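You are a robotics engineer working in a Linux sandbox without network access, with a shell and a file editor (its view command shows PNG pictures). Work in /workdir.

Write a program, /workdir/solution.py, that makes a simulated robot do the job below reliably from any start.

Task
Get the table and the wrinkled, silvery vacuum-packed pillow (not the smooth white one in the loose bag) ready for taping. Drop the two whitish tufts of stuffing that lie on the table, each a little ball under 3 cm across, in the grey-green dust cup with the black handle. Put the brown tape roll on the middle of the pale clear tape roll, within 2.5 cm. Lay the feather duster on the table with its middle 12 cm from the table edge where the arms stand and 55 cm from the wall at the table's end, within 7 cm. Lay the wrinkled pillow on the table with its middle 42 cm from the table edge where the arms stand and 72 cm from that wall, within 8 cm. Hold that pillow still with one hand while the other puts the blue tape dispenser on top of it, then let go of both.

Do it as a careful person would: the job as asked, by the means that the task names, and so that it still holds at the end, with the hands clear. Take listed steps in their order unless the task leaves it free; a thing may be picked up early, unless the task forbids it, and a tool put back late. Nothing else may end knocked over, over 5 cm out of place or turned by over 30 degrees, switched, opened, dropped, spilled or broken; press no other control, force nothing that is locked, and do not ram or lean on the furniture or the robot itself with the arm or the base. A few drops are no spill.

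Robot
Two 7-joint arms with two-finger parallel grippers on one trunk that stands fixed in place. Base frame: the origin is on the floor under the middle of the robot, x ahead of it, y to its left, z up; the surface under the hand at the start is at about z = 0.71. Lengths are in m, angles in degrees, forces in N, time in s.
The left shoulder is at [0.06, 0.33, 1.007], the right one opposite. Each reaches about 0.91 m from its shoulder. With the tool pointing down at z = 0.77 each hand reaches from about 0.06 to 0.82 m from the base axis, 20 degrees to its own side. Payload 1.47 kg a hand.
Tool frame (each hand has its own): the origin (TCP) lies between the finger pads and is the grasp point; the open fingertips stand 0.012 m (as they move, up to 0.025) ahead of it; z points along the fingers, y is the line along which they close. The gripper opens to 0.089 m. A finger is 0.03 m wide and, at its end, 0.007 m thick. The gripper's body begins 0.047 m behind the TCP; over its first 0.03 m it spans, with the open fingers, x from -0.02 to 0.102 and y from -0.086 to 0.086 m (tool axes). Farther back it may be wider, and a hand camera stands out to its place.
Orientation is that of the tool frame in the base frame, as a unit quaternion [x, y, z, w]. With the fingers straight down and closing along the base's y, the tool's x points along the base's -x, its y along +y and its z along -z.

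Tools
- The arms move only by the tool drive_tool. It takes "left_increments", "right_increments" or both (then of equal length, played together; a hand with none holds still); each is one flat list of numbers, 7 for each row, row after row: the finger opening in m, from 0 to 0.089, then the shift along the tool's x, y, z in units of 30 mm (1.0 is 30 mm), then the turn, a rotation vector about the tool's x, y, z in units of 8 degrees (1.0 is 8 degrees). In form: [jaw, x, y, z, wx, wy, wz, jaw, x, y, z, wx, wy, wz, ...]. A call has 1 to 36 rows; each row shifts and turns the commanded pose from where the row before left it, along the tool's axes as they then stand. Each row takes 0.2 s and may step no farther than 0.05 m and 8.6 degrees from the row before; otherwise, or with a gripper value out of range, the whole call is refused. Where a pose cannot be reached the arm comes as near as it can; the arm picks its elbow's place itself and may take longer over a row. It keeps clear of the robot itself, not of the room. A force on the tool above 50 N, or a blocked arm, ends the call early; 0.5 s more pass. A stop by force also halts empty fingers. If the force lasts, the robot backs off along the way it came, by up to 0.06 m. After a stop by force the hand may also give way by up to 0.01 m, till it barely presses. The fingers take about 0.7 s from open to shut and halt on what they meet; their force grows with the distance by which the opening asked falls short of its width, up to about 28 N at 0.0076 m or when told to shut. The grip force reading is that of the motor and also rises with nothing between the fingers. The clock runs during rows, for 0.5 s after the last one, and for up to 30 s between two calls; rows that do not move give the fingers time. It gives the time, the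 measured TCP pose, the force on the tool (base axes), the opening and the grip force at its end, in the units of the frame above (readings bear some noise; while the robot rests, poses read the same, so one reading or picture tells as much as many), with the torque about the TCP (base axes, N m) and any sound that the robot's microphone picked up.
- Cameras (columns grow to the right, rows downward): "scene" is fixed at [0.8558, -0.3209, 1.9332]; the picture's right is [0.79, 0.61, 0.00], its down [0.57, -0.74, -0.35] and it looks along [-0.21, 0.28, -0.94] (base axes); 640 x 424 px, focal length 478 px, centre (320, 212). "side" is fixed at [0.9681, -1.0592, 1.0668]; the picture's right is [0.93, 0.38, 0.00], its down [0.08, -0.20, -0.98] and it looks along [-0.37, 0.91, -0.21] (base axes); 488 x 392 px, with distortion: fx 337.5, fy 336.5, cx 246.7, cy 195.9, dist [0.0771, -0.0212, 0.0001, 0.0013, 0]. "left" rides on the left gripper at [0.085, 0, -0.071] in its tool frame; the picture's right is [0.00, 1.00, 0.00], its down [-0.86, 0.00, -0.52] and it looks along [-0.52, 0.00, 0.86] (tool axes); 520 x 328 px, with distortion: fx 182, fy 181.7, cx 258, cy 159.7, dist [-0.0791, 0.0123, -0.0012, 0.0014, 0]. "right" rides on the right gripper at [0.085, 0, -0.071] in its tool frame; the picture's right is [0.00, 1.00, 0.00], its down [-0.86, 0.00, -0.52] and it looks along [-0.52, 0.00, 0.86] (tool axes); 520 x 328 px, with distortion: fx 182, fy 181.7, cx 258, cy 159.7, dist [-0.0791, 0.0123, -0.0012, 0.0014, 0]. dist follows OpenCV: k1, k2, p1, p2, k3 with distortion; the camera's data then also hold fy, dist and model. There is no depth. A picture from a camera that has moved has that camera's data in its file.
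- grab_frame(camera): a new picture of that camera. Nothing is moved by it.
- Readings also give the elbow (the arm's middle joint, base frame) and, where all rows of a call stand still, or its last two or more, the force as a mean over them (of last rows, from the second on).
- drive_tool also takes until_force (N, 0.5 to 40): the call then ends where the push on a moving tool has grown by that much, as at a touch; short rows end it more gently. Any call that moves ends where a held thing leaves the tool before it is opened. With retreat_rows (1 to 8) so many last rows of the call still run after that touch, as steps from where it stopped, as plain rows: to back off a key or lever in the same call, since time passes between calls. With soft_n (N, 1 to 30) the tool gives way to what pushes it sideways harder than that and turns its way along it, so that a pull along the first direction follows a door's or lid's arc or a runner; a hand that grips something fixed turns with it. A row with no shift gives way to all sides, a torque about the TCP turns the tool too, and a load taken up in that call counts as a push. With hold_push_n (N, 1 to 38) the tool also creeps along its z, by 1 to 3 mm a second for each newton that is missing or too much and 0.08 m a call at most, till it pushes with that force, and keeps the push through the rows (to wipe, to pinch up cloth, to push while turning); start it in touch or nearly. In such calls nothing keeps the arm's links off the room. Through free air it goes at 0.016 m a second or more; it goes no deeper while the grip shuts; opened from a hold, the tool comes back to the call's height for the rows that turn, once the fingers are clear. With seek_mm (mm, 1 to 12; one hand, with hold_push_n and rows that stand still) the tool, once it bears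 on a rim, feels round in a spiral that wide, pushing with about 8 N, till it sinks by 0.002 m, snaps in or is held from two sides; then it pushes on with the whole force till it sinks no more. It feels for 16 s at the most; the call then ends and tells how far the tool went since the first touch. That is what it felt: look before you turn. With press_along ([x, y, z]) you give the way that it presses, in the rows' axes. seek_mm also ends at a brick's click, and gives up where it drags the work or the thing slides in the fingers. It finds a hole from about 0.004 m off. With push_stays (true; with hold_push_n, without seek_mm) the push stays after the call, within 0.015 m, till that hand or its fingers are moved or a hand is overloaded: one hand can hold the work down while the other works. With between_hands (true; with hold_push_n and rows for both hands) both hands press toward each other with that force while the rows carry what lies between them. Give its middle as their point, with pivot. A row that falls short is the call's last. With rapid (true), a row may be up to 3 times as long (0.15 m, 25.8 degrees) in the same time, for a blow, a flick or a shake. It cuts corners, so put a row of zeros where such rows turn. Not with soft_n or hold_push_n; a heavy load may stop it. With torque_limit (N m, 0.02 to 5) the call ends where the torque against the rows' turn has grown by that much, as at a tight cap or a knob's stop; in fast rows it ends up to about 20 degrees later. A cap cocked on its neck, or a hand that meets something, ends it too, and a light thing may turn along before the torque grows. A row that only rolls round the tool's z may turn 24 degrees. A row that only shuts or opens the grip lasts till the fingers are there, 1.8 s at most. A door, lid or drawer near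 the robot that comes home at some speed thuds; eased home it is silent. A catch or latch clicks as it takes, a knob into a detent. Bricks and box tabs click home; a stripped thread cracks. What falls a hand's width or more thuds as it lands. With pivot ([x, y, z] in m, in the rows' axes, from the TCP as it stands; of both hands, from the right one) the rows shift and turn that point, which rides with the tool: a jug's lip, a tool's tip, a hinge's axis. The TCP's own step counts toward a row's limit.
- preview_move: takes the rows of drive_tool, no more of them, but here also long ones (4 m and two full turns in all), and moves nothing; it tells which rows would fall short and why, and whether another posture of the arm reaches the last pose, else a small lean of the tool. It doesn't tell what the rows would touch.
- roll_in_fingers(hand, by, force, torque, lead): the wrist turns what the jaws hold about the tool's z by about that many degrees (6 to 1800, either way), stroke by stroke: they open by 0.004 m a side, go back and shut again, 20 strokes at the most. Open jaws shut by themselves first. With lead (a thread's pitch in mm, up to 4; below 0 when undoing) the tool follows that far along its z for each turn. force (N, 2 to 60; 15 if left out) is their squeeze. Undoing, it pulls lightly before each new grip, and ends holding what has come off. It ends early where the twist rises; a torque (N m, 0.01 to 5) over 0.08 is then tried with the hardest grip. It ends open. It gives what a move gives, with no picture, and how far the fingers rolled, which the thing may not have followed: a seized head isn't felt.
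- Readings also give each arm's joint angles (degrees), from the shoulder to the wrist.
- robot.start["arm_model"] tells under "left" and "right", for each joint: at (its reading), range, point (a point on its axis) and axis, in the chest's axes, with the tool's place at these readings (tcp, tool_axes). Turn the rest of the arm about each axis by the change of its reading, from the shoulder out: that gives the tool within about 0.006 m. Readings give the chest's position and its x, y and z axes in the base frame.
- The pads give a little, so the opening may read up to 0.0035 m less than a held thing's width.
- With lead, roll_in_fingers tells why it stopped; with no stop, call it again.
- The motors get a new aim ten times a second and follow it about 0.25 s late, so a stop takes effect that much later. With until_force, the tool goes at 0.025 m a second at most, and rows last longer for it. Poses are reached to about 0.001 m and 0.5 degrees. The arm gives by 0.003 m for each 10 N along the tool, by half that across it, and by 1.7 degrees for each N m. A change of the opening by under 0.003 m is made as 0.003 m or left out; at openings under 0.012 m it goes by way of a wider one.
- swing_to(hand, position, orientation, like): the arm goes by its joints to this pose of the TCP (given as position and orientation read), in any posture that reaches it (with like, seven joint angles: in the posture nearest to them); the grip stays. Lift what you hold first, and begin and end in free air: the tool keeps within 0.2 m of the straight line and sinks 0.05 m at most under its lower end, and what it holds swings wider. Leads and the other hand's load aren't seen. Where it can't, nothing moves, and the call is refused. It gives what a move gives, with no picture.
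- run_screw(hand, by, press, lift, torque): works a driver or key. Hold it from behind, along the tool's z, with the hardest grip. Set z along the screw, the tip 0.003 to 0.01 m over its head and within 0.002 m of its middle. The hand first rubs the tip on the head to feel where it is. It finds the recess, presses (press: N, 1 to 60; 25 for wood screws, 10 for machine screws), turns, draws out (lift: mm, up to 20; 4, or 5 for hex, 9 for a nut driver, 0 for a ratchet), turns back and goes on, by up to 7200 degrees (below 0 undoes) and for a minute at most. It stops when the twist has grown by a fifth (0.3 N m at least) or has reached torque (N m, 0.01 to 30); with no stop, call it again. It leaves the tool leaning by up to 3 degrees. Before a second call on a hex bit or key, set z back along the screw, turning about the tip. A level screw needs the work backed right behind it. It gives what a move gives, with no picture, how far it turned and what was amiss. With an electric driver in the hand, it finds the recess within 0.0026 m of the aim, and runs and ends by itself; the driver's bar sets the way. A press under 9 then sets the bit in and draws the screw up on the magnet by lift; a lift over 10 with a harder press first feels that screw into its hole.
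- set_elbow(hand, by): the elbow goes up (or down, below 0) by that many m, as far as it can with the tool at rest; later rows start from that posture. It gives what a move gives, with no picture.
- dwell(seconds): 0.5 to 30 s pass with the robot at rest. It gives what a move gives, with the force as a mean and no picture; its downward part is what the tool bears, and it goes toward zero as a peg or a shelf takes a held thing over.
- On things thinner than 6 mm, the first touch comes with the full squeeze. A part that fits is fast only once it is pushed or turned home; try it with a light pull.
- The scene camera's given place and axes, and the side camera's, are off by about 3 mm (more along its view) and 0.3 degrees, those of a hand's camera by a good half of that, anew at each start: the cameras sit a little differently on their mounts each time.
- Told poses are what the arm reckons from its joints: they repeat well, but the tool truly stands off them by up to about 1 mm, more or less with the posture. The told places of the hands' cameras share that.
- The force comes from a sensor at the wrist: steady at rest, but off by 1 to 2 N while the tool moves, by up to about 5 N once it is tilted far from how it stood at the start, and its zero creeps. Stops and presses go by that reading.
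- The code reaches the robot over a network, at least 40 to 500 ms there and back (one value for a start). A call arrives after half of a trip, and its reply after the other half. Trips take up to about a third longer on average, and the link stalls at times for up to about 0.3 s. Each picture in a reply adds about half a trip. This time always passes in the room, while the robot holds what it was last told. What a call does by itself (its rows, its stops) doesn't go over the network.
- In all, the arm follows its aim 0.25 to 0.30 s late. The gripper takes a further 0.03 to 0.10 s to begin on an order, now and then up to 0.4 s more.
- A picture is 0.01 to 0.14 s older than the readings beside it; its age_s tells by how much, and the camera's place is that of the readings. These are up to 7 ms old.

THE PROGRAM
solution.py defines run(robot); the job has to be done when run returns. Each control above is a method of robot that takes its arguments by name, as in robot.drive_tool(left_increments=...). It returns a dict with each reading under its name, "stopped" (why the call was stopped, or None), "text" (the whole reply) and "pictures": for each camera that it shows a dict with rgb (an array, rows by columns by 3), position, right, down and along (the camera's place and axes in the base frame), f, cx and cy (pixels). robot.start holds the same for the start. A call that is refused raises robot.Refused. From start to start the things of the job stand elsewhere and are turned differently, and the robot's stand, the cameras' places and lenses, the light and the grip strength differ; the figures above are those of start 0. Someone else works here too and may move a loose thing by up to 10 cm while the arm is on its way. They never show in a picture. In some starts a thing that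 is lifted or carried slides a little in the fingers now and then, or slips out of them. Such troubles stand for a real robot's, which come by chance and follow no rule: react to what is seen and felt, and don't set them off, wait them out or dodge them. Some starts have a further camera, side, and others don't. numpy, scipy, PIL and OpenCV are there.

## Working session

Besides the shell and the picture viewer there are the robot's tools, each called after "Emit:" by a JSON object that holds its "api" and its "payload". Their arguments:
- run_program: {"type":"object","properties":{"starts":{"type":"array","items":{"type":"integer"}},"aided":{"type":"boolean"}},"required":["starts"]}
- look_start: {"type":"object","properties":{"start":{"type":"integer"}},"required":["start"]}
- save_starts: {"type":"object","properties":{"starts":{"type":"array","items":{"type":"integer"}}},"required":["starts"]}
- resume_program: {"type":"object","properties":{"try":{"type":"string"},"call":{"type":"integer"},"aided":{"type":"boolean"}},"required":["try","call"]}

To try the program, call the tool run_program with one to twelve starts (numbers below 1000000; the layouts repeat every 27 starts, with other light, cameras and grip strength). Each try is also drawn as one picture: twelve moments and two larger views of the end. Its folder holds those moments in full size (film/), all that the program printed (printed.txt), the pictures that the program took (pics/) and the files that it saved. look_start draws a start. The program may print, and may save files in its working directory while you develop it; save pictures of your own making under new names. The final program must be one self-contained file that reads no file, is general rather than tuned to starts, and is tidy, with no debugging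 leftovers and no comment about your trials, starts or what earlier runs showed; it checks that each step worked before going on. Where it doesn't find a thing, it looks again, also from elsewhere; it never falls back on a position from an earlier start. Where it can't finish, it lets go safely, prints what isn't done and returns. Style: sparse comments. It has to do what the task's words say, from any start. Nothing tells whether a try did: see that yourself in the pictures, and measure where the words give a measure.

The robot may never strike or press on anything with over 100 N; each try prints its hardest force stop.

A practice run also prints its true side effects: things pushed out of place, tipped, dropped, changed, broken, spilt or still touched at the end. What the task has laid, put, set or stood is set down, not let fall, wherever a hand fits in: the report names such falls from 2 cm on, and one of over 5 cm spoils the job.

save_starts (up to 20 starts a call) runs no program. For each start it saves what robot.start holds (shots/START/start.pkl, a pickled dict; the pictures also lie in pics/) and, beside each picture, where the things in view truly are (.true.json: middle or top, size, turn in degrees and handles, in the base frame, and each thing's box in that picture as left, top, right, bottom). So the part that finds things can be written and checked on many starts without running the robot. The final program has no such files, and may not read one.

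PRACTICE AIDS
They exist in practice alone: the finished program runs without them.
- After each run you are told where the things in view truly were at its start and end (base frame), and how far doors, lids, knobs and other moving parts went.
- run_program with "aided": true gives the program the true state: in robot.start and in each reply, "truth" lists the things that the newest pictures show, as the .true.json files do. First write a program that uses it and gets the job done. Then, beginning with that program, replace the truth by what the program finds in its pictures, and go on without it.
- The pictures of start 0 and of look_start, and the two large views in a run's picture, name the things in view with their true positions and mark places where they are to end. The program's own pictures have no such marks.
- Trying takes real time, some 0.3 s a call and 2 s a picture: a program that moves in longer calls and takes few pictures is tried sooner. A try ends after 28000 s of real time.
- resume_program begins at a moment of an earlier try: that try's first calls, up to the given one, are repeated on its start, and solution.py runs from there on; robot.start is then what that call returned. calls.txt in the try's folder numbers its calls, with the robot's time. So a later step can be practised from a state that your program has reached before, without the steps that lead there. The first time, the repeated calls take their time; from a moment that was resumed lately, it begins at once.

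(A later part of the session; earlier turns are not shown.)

```bash
cd /workdir && cat src/40_shapes.py src/50_table.py src/60_room.py
```

```text
def arc(centre, radius, start, end, count):
    return np.asarray(centre) + radius * heading(np.linspace(start, end, count)).T


def rim_pairs(outline, spacing, gaps):
    """Pairs (inner point, outer point, outward normal) along an anticlockwise outline."""
    outline = np.r_[outline, outline[:1]]
    run = np.r_[0, np.cumsum(np.linalg.norm(np.diff(outline, axis=0), axis=1))]

    def along(lengths):
        return np.stack([np.interp(lengths % run[-1], run, outline[:, k]) for k in (0, 1)], axis=1)

    stops = np.arange(0, run[-1], spacing)
    normals = turned(along(stops + 0.002) - along(stops - 0.002), -90)
    normals /= np.linalg.norm(normals, axis=1, keepdims=True)
    inner, outer = np.array([gaps[k % len(gaps)] for k in range(len(stops))]).T[..., None]
    return np.stack([along(stops) - inner * normals, along(stops) + outer * normals, normals], axis=1)


def flat_pairs(pairs):
    return np.array([(high, low, (0, 0)) for high, low in pairs], float)


def cup_pairs():
    pairs = []
    for s in (-1, 1):
        for k, u in enumerate(s * np.linspace(0.018, 0.072, 7)):
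            gap = (0.003, 0.007)[k % 2]
            pairs += [((u, gap), (u, -gap)), ((0.8 * u, 0.078), (0.8 * u, -0.025 - 0.008 * k))]
        for k, v in enumerate(np.linspace(-0.08, 0.04, 10)):
            pairs.append(((s * (0.013 + 0.004 * (k % 2)), v), (0, v)))
        for u in s * (0.025 + 0.0125 * np.arange(4)):
            pairs += [((u, 0.058), (u, 0.073)), ((u, 0.02), (u, 0.005)), ((u, 0.04), (u + s * 0.006, 0.04))]
        for angle in np.radians(np.linspace(8, 80, 8)):
            rim = np.array([s * 0.082 * np.cos(angle) ** 0.75, -0.105 * np.sin(angle) ** 0.75])
            pairs.append((rim, 0.91 * rim))
    return flat_pairs(pairs)


def duster_pairs():
    plume = np.array([(-0.21, -0.036), (-0.06, -0.038), (0.01, -0.025), (0.07, -0.006),
                      (0.07, 0.006), (0.01, 0.025), (-0.06, 0.038), (-0.21, 0.036)])
    pairs = [(outer, inner) for inner, outer, _ in rim_pairs(plume, 0.007, [(0.007, 0.007), (0.01, 0.014)])]
    return flat_pairs(pairs + [((u, 0), (u, v)) for u in np.linspace(0.085, 0.19, 10) for v in (-0.022, 0.022)])


class Shape:
    """What a thing looks like from above (pairs of points with a step in one channel) and the room it takes."""

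    def __init__(self, name, top, discs, channel=None, level=0.0, pairs=None, least=0.5, grip=None, jaw=None):
        self.name, self.top = name, top
        self.discs = np.array([(*disc, top)[:4] for disc in discs], float)
        self.channel, self.level, self.pairs, self.least = channel, level, pairs, least
        self.grip, self.jaw = grip, jaw
        self.round = len(discs) == 1


class Thing:
    """A shape at its place; a score of zero means that it has to be looked for again."""

    def __init__(self, shape, place, yaw=0.0, base=0.0, score=1.0):
        self.shape, self.place, self.yaw, self.base, self.score = shape, np.array(place, float), yaw, base, score

    def point(self, local):
        return self.place + turned(local, self.yaw)

    def matches(self, other, within=0.015):
        return distance(self.place, other.place) < within and (self.shape.round or abs(wrap(self.yaw - other.yaw)) < 12)

    def discs(self):
        """Its footprint as rows of x, y, radius and height of the top."""
        discs = self.shape.discs
        return np.c_[self.point(discs[:, :2]), discs[:, 2], TABLE + self.base + discs[:, 3]]

    def hull(self):
        rims = np.concatenate([arc((x, y), radius, 0, 330, 12) for x, y, radius, _ in self.discs()])
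        return np.concatenate([np.c_[rims, np.full(len(rims), TABLE + z)] for z in (0, self.base + self.shape.top)])


GAPS = [(0.002, 0.002), (0.005, 0.005), (0.009, 0.009)]
RING = rim_pairs(arc((0, 0), 0.052, 0, 355, 72), 0.0045, GAPS)
HUB = np.array([0.002, -0.032])
PLATE = np.r_[arc(HUB, 0.0405, 145, 408, 30), [(0.029, 0.02), (0.022, 0.058), (0.015, 0.068), (-0.003, 0.068),
                                                 (-0.024, 0.042), (-0.029, 0.028), (-0.0315, 0.005)]]

CUP = Shape("dust cup", 0.123, [(u, v, 0.072) for u in (-0.014, 0.014) for v in (-0.036, 0, 0.036)],
            "light", 0.103, cup_pairs(), least=0.5)
BROWN = Shape("brown roll", 0.048, [(0, 0, 0.052)], "brown", 0.048, RING, least=0.42, grip=(0.008, 0.026), jaw=0.042)
PALE = Shape("pale roll", 0.048, [(0, 0, 0.052)], "pale", 0.048, RING)
DISPENSER = Shape("tape dispenser", 0.06, [(*HUB, 0.05), (-0.003, 0.018, 0.036), (0.004, 0.05, 0.022)],
                  "blue", 0.06, rim_pairs(PLATE, 0.004, [(0.002, 0.002), (0.004, 0.005), (0.005, 0.009)]),
                  least=0.42, grip=(0.005, 0.022), jaw=0.038)
DUSTER = Shape("feather duster", 0.045,
               [(u, 0, np.interp(u, [-0.06, 0.07], [0.04, 0.015])) for u in np.r_[-0.18:0.07:0.03, 0.08:0.21:0.02]],
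               "light", 0.02, duster_pairs(), least=0.55, grip=(0.008, 0.06), jaw=0.085)
PILLOW = Shape("wrinkled pillow", 0.066,
               [(u, v * (1 - 0.3 * (u > 0.15)), 0.06) for u in np.linspace(-0.19, 0.19, 9) for v in (-0.07, 0, 0.07)]
               + [(u, -0.044, 0.016, 0.03) for u in (0.26, 0.28, 0.3, 0.32)])
TUFT = Shape("tuft", 0.014, [(0, 0, 0.01)], least=0.45, grip=(0.003, 0.022), jaw=0.05)


def pair_scores(image, seen, pairs, cell, pad):
    """Summed steps and number of pairs in sight, for every cell at least `pad` cells inside the image."""
    rows, columns = image.shape[0] - 2 * pad, image.shape[1] - 2 * pad
    image = np.where(seen, image, np.float32("nan"))
    total, count = np.zeros((2, rows, columns), np.float32)
    for (a, b), (c, d) in np.rint(pairs[:, :2] / cell).astype(int) + pad:
        step = np.clip(image[a:a + rows, b:b + columns] - image[c:c + rows, d:d + columns], -1, 1)
        known = step == step
        total += np.where(known, step, 0)
        count += known
    return total, count


def padded(shape, grid):
    pad = int(np.linalg.norm(shape.pairs[:, :2], axis=-1).max() / grid.cell) + 2
    return Grid(grid.low - pad * grid.cell, np.float64(grid.xy[-1, -1]) + pad * grid.cell, grid.cell), pad


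def refine(thing, views, half, cell, yaws):
    shape = thing.shape
    grid = Grid.around(thing.place, half, cell)
    wide, pad = padded(shape, grid)
    yaws = [0.0] if shape.round else thing.yaw + np.asarray(yaws)
    total, count = np.zeros((2, len(yaws), *grid.xy.shape[:2]))
    for view in views:
        image, seen = view.sample(view.channel(shape.channel), wide.at(thing.base + shape.level))
        for k, yaw in enumerate(yaws):
            pairs = turned(shape.pairs, yaw)
            # A side wall that faces the camera hides the outline there.
            facing = ((view.origin[:2] - thing.place - pairs[:, 0]) * pairs[:, 2]).sum(1) > 0.01
            steps, known = pair_scores(image, seen, pairs[~facing], cell, pad)
            total[k] += steps
            count[k] += known
    scores = total / np.maximum(count, 0.4 * len(shape.pairs))
    smooth = ndimage.gaussian_filter(scores, (0.6, 0.8, 0.8), mode="nearest")
    k, row, column = np.unravel_index(np.argmax(smooth), scores.shape)
    return Thing(shape, grid.xy[row, column], wrap(yaws[k]), thing.base, float(scores[k, row, column]))


def fit(thing, views):
    """Refines a rough pose in the three views that are nearest to it."""
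    def usable(view):
        patch = Grid.around(thing.place, 0.04, 0.02).at(thing.base + thing.shape.level)
        return view.sample(view.free, patch)[1].mean() > 0.3

    views = sorted(filter(usable, views), key=lambda view: np.linalg.norm(view.origin - [*thing.place, TABLE]))[:3]
    return refine(refine(thing, views, 0.016, 0.002, np.arange(-12, 13, 3)), views, 0.004, 0.001, np.arange(-3, 4))


def find(shape, views, low, high, base=0.0, avoid=()):
    """The best match of the shape between two corners of the table, or None."""
    grid = Grid(low, high, 0.004)
    wide, pad = padded(shape, grid)
    image, seen = wide.fuse(views, shape.channel, base + shape.level, spread=0.35)
    yaws = [0.0] if shape.round else np.arange(0, 360, 10.0)
    scores = []
    for yaw in yaws:
        total, count = pair_scores(image, seen, turned(shape.pairs, yaw), grid.cell, pad)
        scores.append(total / np.maximum(count, 0.8 * len(shape.pairs)))
    best, which = np.max(scores, axis=0), np.argmax(scores, axis=0)
    for other in avoid:
        best[grid.distance(other.place) < 0.06] = -1
    peaks = grid.peaks(best, 0.04, 4)
    found = [fit(Thing(shape, grid.xy[row, column], yaws[which[row, column]], base), views)
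             for value, row, column in peaks if value > 0.6 * peaks[0][0]]
    thing = max(found, key=lambda thing: thing.score, default=None)
    return thing if thing and thing.score > shape.least else None


def best_line(level, seen, grid, axis):
    """The long line, about square to a base axis, across which the level rises most: (unit normal, offset)."""
    level = np.where(seen, level, np.nan)
    steps = np.clip(np.roll(level, -2, axis) - np.roll(level, 2, axis), -1, 1)[2:-2, 2:-2]
    points, steps = grid.xy[2:-2, 2:-2][np.isfinite(steps)], steps[np.isfinite(steps)]
    lines = []
    for angle in 90 * axis + np.arange(-8, 8.1, 0.5):
        offsets = points @ heading(angle)
        bins = np.rint((offsets - offsets.min()) / grid.cell).astype(int)
        means = np.bincount(bins, steps) / np.maximum(np.bincount(bins), 0.5 / grid.cell)
        lines.append((means.max(), angle, offsets.min() + means.argmax() * grid.cell))
    step, angle, offset = max(lines)
    if step < 0.25:
        raise Failed("the table's edge or the wall was not seen")
    return heading(angle), offset


class Table:
    """The table's near edge and the wall at its end."""

    def __init__(self, views):
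        grid = Grid((0.0, -0.6), (0.4, 0.5), 0.003)
        light, seen = grid.fuse(views, "light", 0.0)
        level = np.clip(light, -3, -1) / 2 - grid.fuse(views, "brown", 0.0)[0]
        self.outward, self.edge = best_line(level, seen, grid, 0)
        grid = Grid((self.edge + 0.02, 0.4), (1.05, 1.0), 0.003)
        self.wallward, self.wall = best_line(*grid.fuse(views, "light", 0.0), grid, 1)

    def from_edge(self, points):
        return np.asarray(points)[..., :2] @ self.outward - self.edge

    def from_wall(self, points):
        return self.wall - np.asarray(points)[..., :2] @ self.wallward

    def spot(self, from_edge, from_wall):
        return np.linalg.solve([self.outward, self.wallward], [self.edge + from_edge, self.wall - from_wall])

    def holds(self, points, margin):
        ahead = self.from_edge(points)
        return (ahead > margin) & (ahead < DEPTH - margin) & (self.from_wall(points) > margin)


def agreement(views, grid, height, table):
    """How well the fine texture of each camera's views agrees on a level at that height."""
    points, products, pairs = grid.at(height), 0.0, 0.0
    for camera in {view.camera for view in views}:
        total = squares = weights = weight_squares = np.float32(0)
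        for view in (view for view in views if view.camera == camera):
            values, seen = view.sample(view.channel("grain"), points)
            beyond = points + (points - np.float32(view.origin)) * np.float32(height / (view.origin[2] - TABLE - height))
            weight = seen * table.holds(beyond, 0.01) * grid.steepness(view, 0.65)
            total, squares = total + weight * values, squares + (weight * values) ** 2
            weights, weight_squares = weights + weight, weight_squares + weight ** 2
        products, pairs = products + total ** 2 - squares, pairs + weights ** 2 - weight_squares
    return grid.blur(products, 0.009) / (grid.blur(pairs, 0.009) + 0.01)


def find_pillow(views, table, low, high):
    """The large, finely wrinkled plateau that the views agree on, or None."""
    grid = Grid(low, high, 0.003)
    raised = np.max([agreement(views, grid, height, table) for height in np.arange(0.04, 0.076, 0.005)], axis=0)
    mask = np.uint8(grid.blur(raised - agreement(views, grid, 0.0, table), 0.008) > 0.2)
    labels, count = ndimage.label(cv2.morphologyEx(np.uint8(ndimage.binary_fill_holes(mask)), cv2.MORPH_OPEN, grid.disc(0.11)))
    if not count:
        return None
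    points = grid.xy[labels == 1 + np.argmax(np.bincount(labels.ravel())[1:])].astype(float)
    area = len(points) * grid.cell ** 2
    axis = np.linalg.eigh(np.cov(points.T))[1][:, 1]
    pillow = Thing(PILLOW, points.mean(0), bearing(axis * np.sign(axis @ table.wallward)), score=area)
    return pillow if 0.07 < area < 0.17 else None


def find_clutter(views, table):
    """Discs over the large white bundles that are no part of the job."""
    grid = Grid((table.edge, -1.0), (table.edge + DEPTH, table.wall + 0.05), 0.01)
    levels = []
    for view in views:
        light, seen = view.sample(cv2.blur(view.channel("light"), (7, 7)), grid.at(0.03))
        levels.append(np.where(seen & (grid.distance(view.origin) < 0.55), light, np.inf))
    dimmest = np.min(levels, axis=0)
    white = np.uint8((dimmest > 0.25) & np.isfinite(dimmest) & table.holds(grid.xy, 0.0))
    middles = grid.xy[::3, ::3][cv2.erode(white, grid.disc(0.09))[::3, ::3] > 0]
    return np.c_[middles, np.tile([0.055, TABLE + 0.15], (len(middles), 1))]


def ring_around(image, grid, radius):
    """For each cell, the twelve values on a ring around it, least first."""
    shifts = np.rint(arc((0, 0), radius, 0, 330, 12) / grid.cell).astype(int)
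    return np.sort([np.roll(image, tuple(shift), (0, 1)) for shift in shifts], axis=0)


def find_tufts(views, table, low, high, count):
    """The small spots that are brighter and creamier than the table on all sides, best first."""
    grid = Grid(low, high, 0.0015)
    points = grid.at(0.006)
    total = weights = np.zeros(grid.xy.shape[:2], np.float32)
    for view in views:
        light, seen = view.sample(view.channel("light"), points)
        light = grid.blur(cv2.medianBlur(light, 5), 0.0015)
        tint = grid.blur(view.sample(view.channel("tint"), points)[0], 0.003)
        ring = ring_around(light, grid, 0.012)
        # A glint, unlike a tuft, has a bright halo.
        halo = np.maximum(ring[6] - ring_around(light, grid, 0.022).mean(0), 0)
        signs = grid.blur(light, 0.002) - ring[-2] - 2 * halo, tint - ring_around(tint, grid, 0.014)[6]
        # Against the lamp's glare a tuft does not stand out, so such views have no say there.
        weight = cv2.erode(np.uint8(seen), grid.disc(0.024), borderValue=0) * grid.steepness(view, 0.5)
        weight *= np.clip(1 - ring.mean(0), 0.02, 1)
        total, weights = total + weight * np.clip(signs, -0.3, 1.2).mean(0), weights + weight
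    scores = total / (weights + 0.15) * table.holds(grid.xy, 0.015)
    tufts = []
    for value, row, column in grid.peaks(scores, 0.018, count):
        mass = np.maximum(scores - 0.4 * value, 1e-9) * (grid.distance(grid.xy[row, column]) < 0.011)
        tufts.append(Thing(TUFT, np.tensordot(mass, grid.xy, 2) / mass.sum(), score=value))
    return tufts


def hanging(thing):
    """A thing as rows of x, y, radius and the height of its underside."""
    return np.c_[thing.discs()[:, :3], np.full(len(thing.shape.discs), TABLE + thing.base)]


def hand_body(pose, jaw, load=None):
    points = pose[:3] + gripper_points(jaw) @ tool_axes(*pose[3:]).T
    body = np.c_[points[:, :2], np.zeros(len(points)), points[:, 2]]
    return np.r_[body, hanging(load.thing(pose))] if load else body


def gaps(body, discs):
    """Sideways and upward room between each part of a body and each disc near it."""
    discs = discs[np.linalg.norm(discs[:, :2] - body[:, :2].mean(0), axis=1) < 0.6]
    sideways = np.hypot(body[:, :1] - discs[:, 0], body[:, 1:2] - discs[:, 1]) - body[:, 2:3] - discs[:, 2]
    return sideways, body[:, 3:] - discs[:, 3]


def clearance(body, discs):
    return float(np.maximum(*gaps(body, discs)).min(initial=1.0))


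def spread(needs, path, slope):
    """The least profile along a path that meets each need and changes no faster than the slope."""
    steps = np.linalg.norm(np.diff(path, axis=0) * [1, 1, 0, 0.002, 0], axis=1)
    run = np.r_[0, np.cumsum(steps)]
    return np.maximum((np.asarray(needs) - slope * np.abs(run[:, None] - run)).max(1), 0)


def offsets(radius, step):
    ticks = np.arange(-int(radius / step), int(radius / step) + 1) * step
    return [np.array(pair) for pair in itertools.product(ticks, ticks) if np.hypot(*pair) <= radius + 1e-6]


class Room:
    """Where everything is, and ways for a hand that keep clear of it."""

    def __init__(self, table, clutter, things):
        self.table, self.clutter, self.things = table, clutter, things
        self.tufts, self.fresh = [], set()

    def enter(self, thing):
        if thing.shape is TUFT:
            self.tufts.insert(0, thing)
        else:
            self.things[thing.shape] = thing

    def doubt(self, *shapes):
        for shape in set(shapes) & set(self.things):
            self.things[shape].score = 0.0

    def obstacles(self, *spared, leeway=0.0):
        things = [thing for thing in [*self.things.values(), *self.tufts] if thing.shape not in spared]
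        return np.concatenate([self.clutter, *(thing.discs() + [0, 0, leeway, 0] for thing in things)])

    def in_sight(self):
        """The things that one picture can place; the pale roll comes after those that are mistaken for it."""
        stacked = BROWN in self.things and self.things[BROWN].base > 0.02
        shapes = (CUP, BROWN, DISPENSER, DUSTER) + (() if stacked else (PALE,))
        return [self.things[shape] for shape in shapes if shape in self.things]

    def unsure(self, body):
        """The shapes that may by now be in the way of a body."""
        things = [thing for thing in self.in_sight() if thing.shape not in self.fresh]
        things += [thing for thing in self.things.values() if not thing.score]
        return [thing.shape for thing in things if clearance(body, thing.discs() + [0, 0, LEEWAY, 0]) < 0.01]

    def headroom(self, hand, pose, obstacles):
        """How much higher a pose has to be to pass over all that is near it."""
        sideways, upward = gaps(hand_body(pose, hand.jaw, hand.load), obstacles)
        return (0.025 - upward[sideways < 0.022]).max(initial=0)

    def wall_room(self, pose, body):
        wrist = pose[:3] - np.outer([0.12, 0.28], tool_axes(*pose[3:])[:, 2])
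        return min((self.table.from_wall(body) - body[:, 2]).min(), self.table.from_wall(wrist).min() - 0.065)

    def reaches(self, hand, pose):
        if distance(pose, hand.linkage.shoulder) < 0.17 or distance(pose, hand.other.parked) < 0.23:
            return False
        joints = hand.linkage.posture(pose)
        return joints is not None and self.table.from_wall(hand.linkage.forward(joints)[2][3]) > ELBOW_ROOM

    def choose(self, hand, options, jaw, obstacles, load=None, hover=0.09):
        """Of options (cost, pose, ...), the cheapest with room around it that the hand reaches: (room, pose)."""
        rated = []
        for cost, pose, *_ in options:
            pose = hand.linkage.unwound(pose)
            twist = abs(pose[3] - hand.linkage.azimuth(pose))
            if twist < 145:
                body = hand_body(pose, jaw, load)
                room = min(clearance(body, obstacles), self.wall_room(pose, body))
                cramp = max(0.2 - hand.linkage.fold(raised(pose, hover / 2))[1], 0)
                rated.append((cost + 3 * max(0.03 - room, 0) + 0.01 * (twist / 145) ** 4 + cramp / 2, room, pose))
        for _, room, pose in sorted(rated, key=lambda entry: entry[0]):
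            if room > 0 and self.reaches(hand, pose) and self.reaches(hand, raised(pose, hover)):
                return room, pose
        return -1.0, None

    def lookout(self, hand, pose, lift, back=0.0):
        """A safe pose over the given one, drawn back so that the camera sees past the fingers if there is room."""
        options, obstacles = [], self.obstacles(leeway=LEEWAY)
        for share in (1, 0.6, 0.3, 0):
            option = raised(pose, lift) - [*(share * back * heading(pose[3])), 0, 0, 0]
            options.append((1 - share, raised(option, self.headroom(hand, option, obstacles))))
        chosen = self.choose(hand, options, hand.jaw, obstacles, hand.load, hover=0)[1]
        return options[-1][1] if chosen is None else chosen

    def outward_push(self, hand, pose, radius):
        """How much farther from the shoulder a pose has to be, lest the arm fold up or its elbow meet the wall."""
        spoke = np.r_[heading(hand.linkage.azimuth(pose)), 0, 0, 0]
        least = max(radius - distance(pose, hand.linkage.shoulder), 0)
        for push in least + np.arange(0, 0.15, 0.01):
            elbow, span = hand.linkage.fold(raised(pose, 0.01) + push * spoke)
            if span > 0.2 and self.table.from_wall(elbow) > ELBOW_ROOM + 0.01:
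                return push
        return least

    def lifted(self, hand, poses):
        path, obstacles = polyline(poses, 0.021), self.obstacles(leeway=LEEWAY)
        path[:, 2] += spread([self.headroom(hand, pose, obstacles) for pose in path], path, 1.5)
        return path

    def route(self, hand, goal):
        """Poses up to the goal that keep off the wall and the shoulder and rise only over what is near."""
        ends = hand.pose, hand.linkage.unwound(goal)
        path = self.lifted(hand, ends)
        radius = min(0.28, *(distance(end, hand.linkage.shoulder) for end in ends))
        pushes = spread([self.outward_push(hand, pose, radius) for pose in path], path, 1.0)
        bent = path + [[*(push * heading(hand.linkage.azimuth(pose))), 0, 0, 0] for push, pose in zip(pushes, path)]
        rooms = np.array([self.wall_room(pose, hand_body(pose, hand.jaw, hand.load)) for pose in bent])
        bent[:, :2] -= np.outer(spread(min(0.03, rooms[0], rooms[-1]) - rooms, path, 1.0), self.table.wallward)
        return thinned([ends[0], *self.lifted(hand, [path[0], *bent, path[-1]]), ends[1]])


def thinned(poses):
    """The corners of a path, without its first pose."""
    points = np.array(poses) * POSE_SCALE
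    chord = points[-1] - points[0]
    along = np.clip((points - points[0]) @ chord / (chord @ chord + 1e-12), 0, 1)
    off = np.linalg.norm(points - points[0] - np.outer(along, chord), axis=1)
    if off.max() < 0.002:
        return [poses[-1]]
    return thinned(poses[:off.argmax() + 1]) + thinned(poses[off.argmax():])


def wall_grips(thing, centre, radius, angles, tips):
    """Poses with one finger inside a ring and one outside."""
    return [(abs(lean) / 1500 + cost,
             [*(thing.point(centre) + radius * heading(angle)), tool_height(thing.base + tips, lean), angle + side, lean])
            for angle, cost in angles for side in (-90, 90) for lean in (0, 10, -10, 20, -20)]


def tuft_grips(tuft):
    """Poses that put a tuft near the lowest edge of the fingers."""
    options = []
    for lean in (0, 12, 24, 36, -10, -20):
        cos, sin = heading(lean)
        ahead = 0.026 * sin - np.sign(lean) * 0.016 * (cos - 1 / (1 + abs(lean) / 8))
        options += [(abs(lean) / 500 + abs(wrap(yaw - 20)) / 20000,
                     [*(tuft.place - ahead * heading(yaw)), tool_height(0.001, lean), yaw, lean])
                    for yaw in range(0, 360, 15)]
    return options


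def grips(thing):
    """Ways (cost, pose) to take hold of a thing."""
    if thing.shape is BROWN:
        return wall_grips(thing, (0, 0), 0.043, [(angle, 0) for angle in range(0, 360, 15)], 0.012)
    if thing.shape is DISPENSER:
        # This part of the hub is away from the brake lever and the blade.
        angles = [(thing.yaw + angle, abs(angle + 15) / 3000) for angle in range(-60, 1, 15)]
        return wall_grips(thing, HUB, 0.039, angles, 0.024)
    if thing.shape is DUSTER:
        return [(lean / 2500 + abs(u + 0.06) / 2,
                 [*thing.point((u, 0)), tool_height(thing.base + 0.004, lean), thing.yaw + side, lean])
                for u in np.arange(-0.04, -0.18, -0.02) for side in (0, 180) for lean in (0, 10, 20, 28, 36, 44)]
    return tuft_grips(thing)


def vantages(hand, point, height):
    """Poses (cost, pose) with the camera about over a point."""
    azimuth = hand.linkage.azimuth(point)
    return [(abs(back) / 3 + abs(turn) / 9000 + abs(azimuth + turn - hand.pose[3]) / 6000 + lean / 3000,
             [*(point - back * heading(azimuth) - 0.05 * heading(azimuth + turn)), height, azimuth + turn, lean])
            for back in (0, 0.06, 0.12, 0.2, -0.07, -0.14) for turn in (0, -60, 60, -120, 120) for lean in (10, 22, 35)]
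```

```bash
cd /workdir && cat src/70_job.py
```

```text
DUSTER_GOAL, PILLOW_GOAL = (0.12, 0.55), (0.42, 0.72)
SURVEY = {
    "right": [(0.36, -0.08, 0.96, 140, 12), (0.34, -0.30, 0.96, 110, 10), (0.32, -0.56, 0.96, 75, 10),
              (0.44, -0.52, 0.95, 0, 15), (0.61, -0.55, 0.95, 0, 22), (0.62, -0.32, 0.95, 0, 22),
              (0.80, -0.30, 0.96, 0, 35), (0.79, -0.08, 0.96, 0, 35), (0.61, -0.10, 0.95, 0, 22),
              (0.44, -0.10, 0.95, 0, 15), (0.44, -0.31, 0.95, 0, 15)],
    "left": [(0.40, 0.33, 0.95, 0, 10), (0.40, 0.11, 0.95, 0, 10), (0.61, 0.11, 0.95, 0, 22),
             (0.80, 0.12, 0.96, 0, 35), (0.83, 0.33, 0.98, 0, 35), (0.62, 0.33, 0.96, 0, 22)],
}
AREA = (0.2, -0.75), (1.05, 0.72)


class Worker:
    """Looks, picks up and puts down, and keeps the room up to date."""

    def __init__(self, robot):
        self.robot, self.room, self.sweeps = robot, None, 0
        self.troubles = Failed, robot.Refused
        readings = dict(robot.start)
        self.left, self.right = Hand(robot, "left", readings), Hand(robot, "right", readings)
        self.hands = self.right, self.left
        self.left.other, self.right.other = self.hands

    def look(self, hand):
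        view = View(self.robot.grab_frame(camera=hand.side)["pictures"][hand.side], hand.side)
        for each in self.hands:
            gripper, arm = each.parts()
            for part in gripper + ([] if each is hand else arm):
                view.hide(part)
        return view

    def travel(self, hand, pose):
        hand.move(*self.room.route(hand, pose), step=0.025 if hand.load else 0.035)

    def hover(self, hand, pose, lift, back=0.0):
        self.travel(hand, self.room.lookout(hand, pose, lift, back))

    def park(self, hand):
        if hand.pressing:
            hand.pressing = False
            hand.set_jaw(max(hand.jaw, 0.02))
            hand.move(raised(hand.pose, 0.02), step=0.004)
        if distance(hand.pose, hand.parked) > 0.01 or hand.pose[2] < 1.0:
            self.travel(hand, hand.parked)

    def use(self, hand):
        if hand.pressing:
            self.park(hand)
        if not hand.other.pressing:
            self.park(hand.other)
        return hand

    def sweep(self):
        """Pictures of the whole table from both hands, every second time from other places."""
        views, shift = [], (0, -0.04 * (self.sweeps % 2), 0, 0, 0)
        self.sweeps += 1
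        for hand in self.hands if self.room else ():
            self.park(hand)
        for hand in self.hands:
            hand.jaw = hand.jaw if hand.load else 0.02
            for pose in SURVEY[hand.side]:
                hand.move(np.add(pose, shift))
                views.append(self.look(hand))
            hand.move(hand.parked)
        return views

    def survey(self):
        for hand in self.hands:
            hand.set_jaw(0.02)
            first = raised(SURVEY[hand.side][0], 0.06)
            if not hand.swing(first):
                hand.move(first)
        views, things = self.sweep(), {}
        for shape in (CUP, BROWN, DISPENSER, PALE, DUSTER):
            thing = find(shape, views, *AREA, avoid=things.values())
            if thing:
                things[shape] = thing
        views = [view.without(things.values()) for view in views]
        table = Table(views)
        pillow = find_pillow(views, table, *AREA)
        if pillow:
            things[PILLOW] = pillow
            views = [view.without([pillow]) for view in views]
        self.room = Room(table, find_clutter(views, table), things)
        self.left.table = self.right.table = table
        self.note_tufts(views)
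        for shape in (CUP, BROWN, DISPENSER, PALE, DUSTER, PILLOW):
            self.known(shape)

    def note_tufts(self, views):
        table = self.room.table
        spots = find_tufts(views, table, (table.edge, -0.7), (0.88, 0.3), 8)
        self.room.tufts = [spot for spot in spots if spot.score > 0.28]

    def known(self, shape):
        thing = self.room.things.get(shape)
        if thing and thing.score:
            return thing
        return self.locate_pillow() if shape is PILLOW else self.locate(shape)

    def search(self, shape, views, low, high, base):
        # The other rolls have pale parts too.
        others = [thing for thing in self.room.things.values() if shape is PALE and thing.shape in (BROWN, DISPENSER)]
        return find(shape, views, low, high, base, others)

    def update(self, view, wanted=None):
        """Notes which things are in their places and which have moved; returns the wanted one if it is seen."""
        room, found = self.room, None
        for thing in room.in_sight():
            shape = thing.shape
            if not thing.score or (shape is not wanted and distance(view.origin, thing.place) > 0.3):
                continue
            seen = self.search(shape, [view], thing.place - 0.13, thing.place + 0.13, thing.base)
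            if not seen:
                continue
            if shape is wanted and (seen.matches(thing) or seen.score > shape.least + 0.15):
                found = room.things[shape] = seen
                room.fresh.add(shape)
            elif seen.matches(thing, 0.025):
                room.fresh.add(shape)
            elif seen.score > shape.least + 0.3 and shape not in room.fresh:
                room.things[shape] = seen
        return found

    def observe(self, hand, wanted=None):
        """Looks at the load and at what lies around; returns the wanted thing if it is seen."""
        view = self.look(hand)
        if hand.load and hand.load.shape in (BROWN, DISPENSER):
            held = fit(hand.load.thing(hand.pose), [view])
            if held.score > 0.55:
                hand.load = Load(held, hand.pose)
        if hand.load and hand.load.shape is not TUFT:
            view = view.without([hand.load.thing(hand.pose)])
        return self.update(view, wanted)

    def hand_for(self, point):
        return self.use(self.left if point[1] > -0.1 else self.right)

    def look_over(self, hand, point, height=0.95):
        pose = self.room.choose(hand, vantages(hand, np.asarray(point), height), hand.jaw, self.room.obstacles(), hover=0)[1]
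        if pose is not None:
            self.travel(hand, pose)
        return self.look(hand)

    def check_around(self, body, hand=None):
        """Takes a look at whatever may have been moved into the way of a body; False if nothing needs one."""
        unsure = self.room.unsure(body)
        for shape in unsure:
            thing = self.room.things[shape]
            if thing.score and shape not in self.room.fresh:
                view = self.look_over(self.use(hand) if hand else self.hand_for(thing.place), thing.place)
                if not self.update(view, shape):
                    self.room.doubt(shape)
            self.known(shape)
        return bool(unsure)

    def locate(self, shape):
        """Finds a thing anew: from around its last place, then from all over the table."""
        last = self.room.things.get(shape)
        bases = {0.0, {BROWN: PALE.top, DISPENSER: 0.058, DUSTER: 0.058}.get(shape, 0.0)}

        def best(views, low, high):
            found = [self.search(shape, views, low, high, base) for base in bases]
            return max(filter(None, found), key=lambda thing: thing.score, default=None)

        thing, views = None, []
        if last:
            hand = self.hand_for(last.place)
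            for shift in turned([(0, 0), (0.1, 0), (0.05, -0.1), (0.05, 0.1)], hand.linkage.azimuth(last.place)):
                views.append(self.look_over(hand, last.place + shift))
                thing = best(views, last.place - 0.2, last.place + 0.2) if len(views) > 1 else None
                if thing:
                    break
        thing = thing or best(self.sweep(), *AREA)
        if not thing:
            raise Failed(f"the {shape.name} was not found")
        self.room.things[shape] = thing
        self.room.fresh.add(shape)
        return thing

    def locate_pillow(self):
        things, last = self.room.things, self.room.things.get(PILLOW)
        others = [thing for thing in things.values() if thing is not last and thing.base < 0.03]
        pillow, views = None, []
        if last:
            hand = self.use(self.right)
            for spots in [(-0.13, 0.06), (-0.13, -0.06), (0.13, -0.06), (0.13, 0.06)], [(0, 0.14), (-0.25, 0), (0, -0.14)]:
                views += [self.look_over(hand, last.point(spot), 0.98).without(others) for spot in spots]
                pillow = find_pillow(views, self.room.table, last.place - (0.32, 0.42), last.place + (0.32, 0.42))
                if pillow:
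                    break
        if not pillow:
            pillow = find_pillow([view.without(others) for view in self.sweep()], self.room.table, *AREA)
        if not pillow:
            raise Failed("the wrinkled pillow was not found")
        things[PILLOW] = pillow
        return pillow

    def grip_pose(self, hand, thing):
        pose = self.room.choose(hand, grips(thing), thing.shape.jaw, self.grip_obstacles(thing))[1]
        if pose is None:
            raise Failed(f"there is no room to take the {thing.shape.name}")
        return pose

    def grip_obstacles(self, thing):
        beneath = {BROWN: PALE}.get(thing.shape, PILLOW) if thing.base > 0.02 else None
        return np.r_[self.room.obstacles(thing.shape, beneath), self.pressing_hands()]

    def pressing_hands(self):
        return np.reshape([[*hand.pose[:2], 0.085, 2.0] for hand in self.hands if hand.pressing], (-1, 4))

    def descend(self, hand, pose, slack):
        """Moves over a pose and goes down to it; if it meets something more than `slack` above, it goes back up."""
        hand.aim = hand.read("position"), hand.aim[1]
        above = hand.pose[2]
        hand.move(at_height(pose, above), step=0.02)
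        if hand.sink(pose[2]) and hand.pose[2] > pose[2] + slack:
            hand.move(at_height(hand.pose, above), step=0.015)
            raise Failed(f"the {hand.side} hand met something on its way down")

    def take(self, hand, thing, pose):
        """Goes down from above a thing, grips it and lifts it a little."""
        shape, above = thing.shape, hand.pose[2]
        self.descend(hand, pose, 0.006)
        if shape is TUFT:
            # Only fingertips that touch the table get below a tuft's middle.
            hand.set_jaw(0.028)
            hand.sink(pose[2] - 0.005, 1.5, 0.001)
        if not shape.grip[0] < hand.set_jaw(0.0) < shape.grip[1]:
            hand.set_jaw(shape.jaw)
            hand.move(at_height(hand.pose, above), step=0.02)
            raise Missed(f"the fingers did not close on the {shape.name}")
        hand.load = Load(thing, hand.pose)
        self.room.things.pop(shape, None)
        hand.move(raised(hand.pose, 0.022), step=0.008)

    def pick(self, hand, shape):
        self.room.fresh.clear()
        back = 0.0
        for _ in range(7):
            thing = self.known(shape)
            pose = self.grip_pose(self.use(hand), thing)
            hand.jaw = shape.jaw
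            self.hover(hand, pose, TABLE + thing.base + shape.top + 0.065 + back / 2 - pose[2], back)
            seen = self.observe(hand, shape)
            if not seen:
                self.room.doubt(shape)
                back = (back + 0.035) % 0.1
            elif seen.matches(thing) and not self.check_around(hand_body(pose, shape.jaw), hand):
                yaw = thing.yaw if shape.round else seen.yaw
                return self.take(hand, seen, Load(thing, pose).pose(seen.place, yaw, seen.base))
        raise Failed(f"the {shape.name} could not be placed in the picture")

    def release(self, hand):
        thing, hand.load = hand.load.thing(hand.pose), None
        hand.set_jaw(thing.shape.jaw)
        hand.move(raised(hand.pose, thing.shape.top + 0.02), step=0.012)
        return thing

    def put(self, hand, pose):
        """Lowers the load from above until it rests, and lets go."""
        base = hand.load.thing(pose).base
        self.descend(hand, raised(pose, 0.02), 0.008)
        hand.rest()
        if not hand.land(pose[2] - 0.014, 2.5, step=0.0025):
            hand.move(raised(pose, 0.03), step=0.012)
            raise Failed(f"nothing bears the {hand.load.shape.name} there")
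        thing = self.release(hand)
        thing.base = base
        self.room.enter(thing)

    def free_pose(self, hand, keep_out):
        """A pose that sets the load down on free table near the hand."""
        load, table = hand.load, self.room.table
        here = load.thing(hand.pose)
        options = []
        for shift in offsets(0.4, 0.04):
            for turn in (0, -45, 45, -90, 90):
                thing = Thing(load.shape, here.place + shift, here.yaw + turn)
                if table.holds(thing.discs(), 0.06).all() and clearance(hanging(thing), keep_out) > 0.02:
                    room = clearance(hanging(thing), np.r_[keep_out, self.room.obstacles()])
                    options.append((np.hypot(*shift) / 8 + abs(turn) / 9000 + max(0.08 - room, 0), load.pose(thing.place, thing.yaw, 0)))
        options.sort(key=lambda option: option[0])
        return self.room.choose(hand, options[:200], load.shape.jaw, self.room.obstacles(), load)[1]

    def set_aside(self, hand, keep_out=np.zeros((0, 4))):
        for _ in range(3):
            pose = self.free_pose(hand, keep_out)
            if pose is None:
                break
            self.hover(hand, pose, 0.04)
            self.observe(hand)
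            if clearance(hand_body(pose, hand.jaw, hand.load), self.room.obstacles()) > 0:
                return self.put(hand, pose)
        raise Failed(f"there is no free place for the {hand.load.shape.name}")

    def let_go(self, hand):
        """Sets the load down right where it is."""
        hand.land(hand.load.drop - 0.01, 2.5)
        thing = self.release(hand)
        self.room.enter(Thing(thing.shape, thing.place, thing.yaw, score=0.0))

    def recover(self, trouble):
        """Gets both hands empty and clear after a step went wrong."""
        self.room.doubt(PILLOW)
        for unload in (self.set_aside, self.set_aside, self.let_go, self.let_go):
            if isinstance(trouble, Slipped):
                self.room.enter(Thing(trouble.thing.shape, trouble.thing.place, trouble.thing.yaw, score=0.0))
            try:
                for hand in sorted(self.hands, key=lambda hand: bool(hand.load)):
                    if hand.load:
                        unload(hand)
                    if not hand.pressing:
                        hand.move(raised(hand.pose, np.clip(0.87 - hand.pose[2], 0, 0.1)), step=0.02)
                    self.park(hand)
                return
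            except self.troubles as further:
                trouble = further
```

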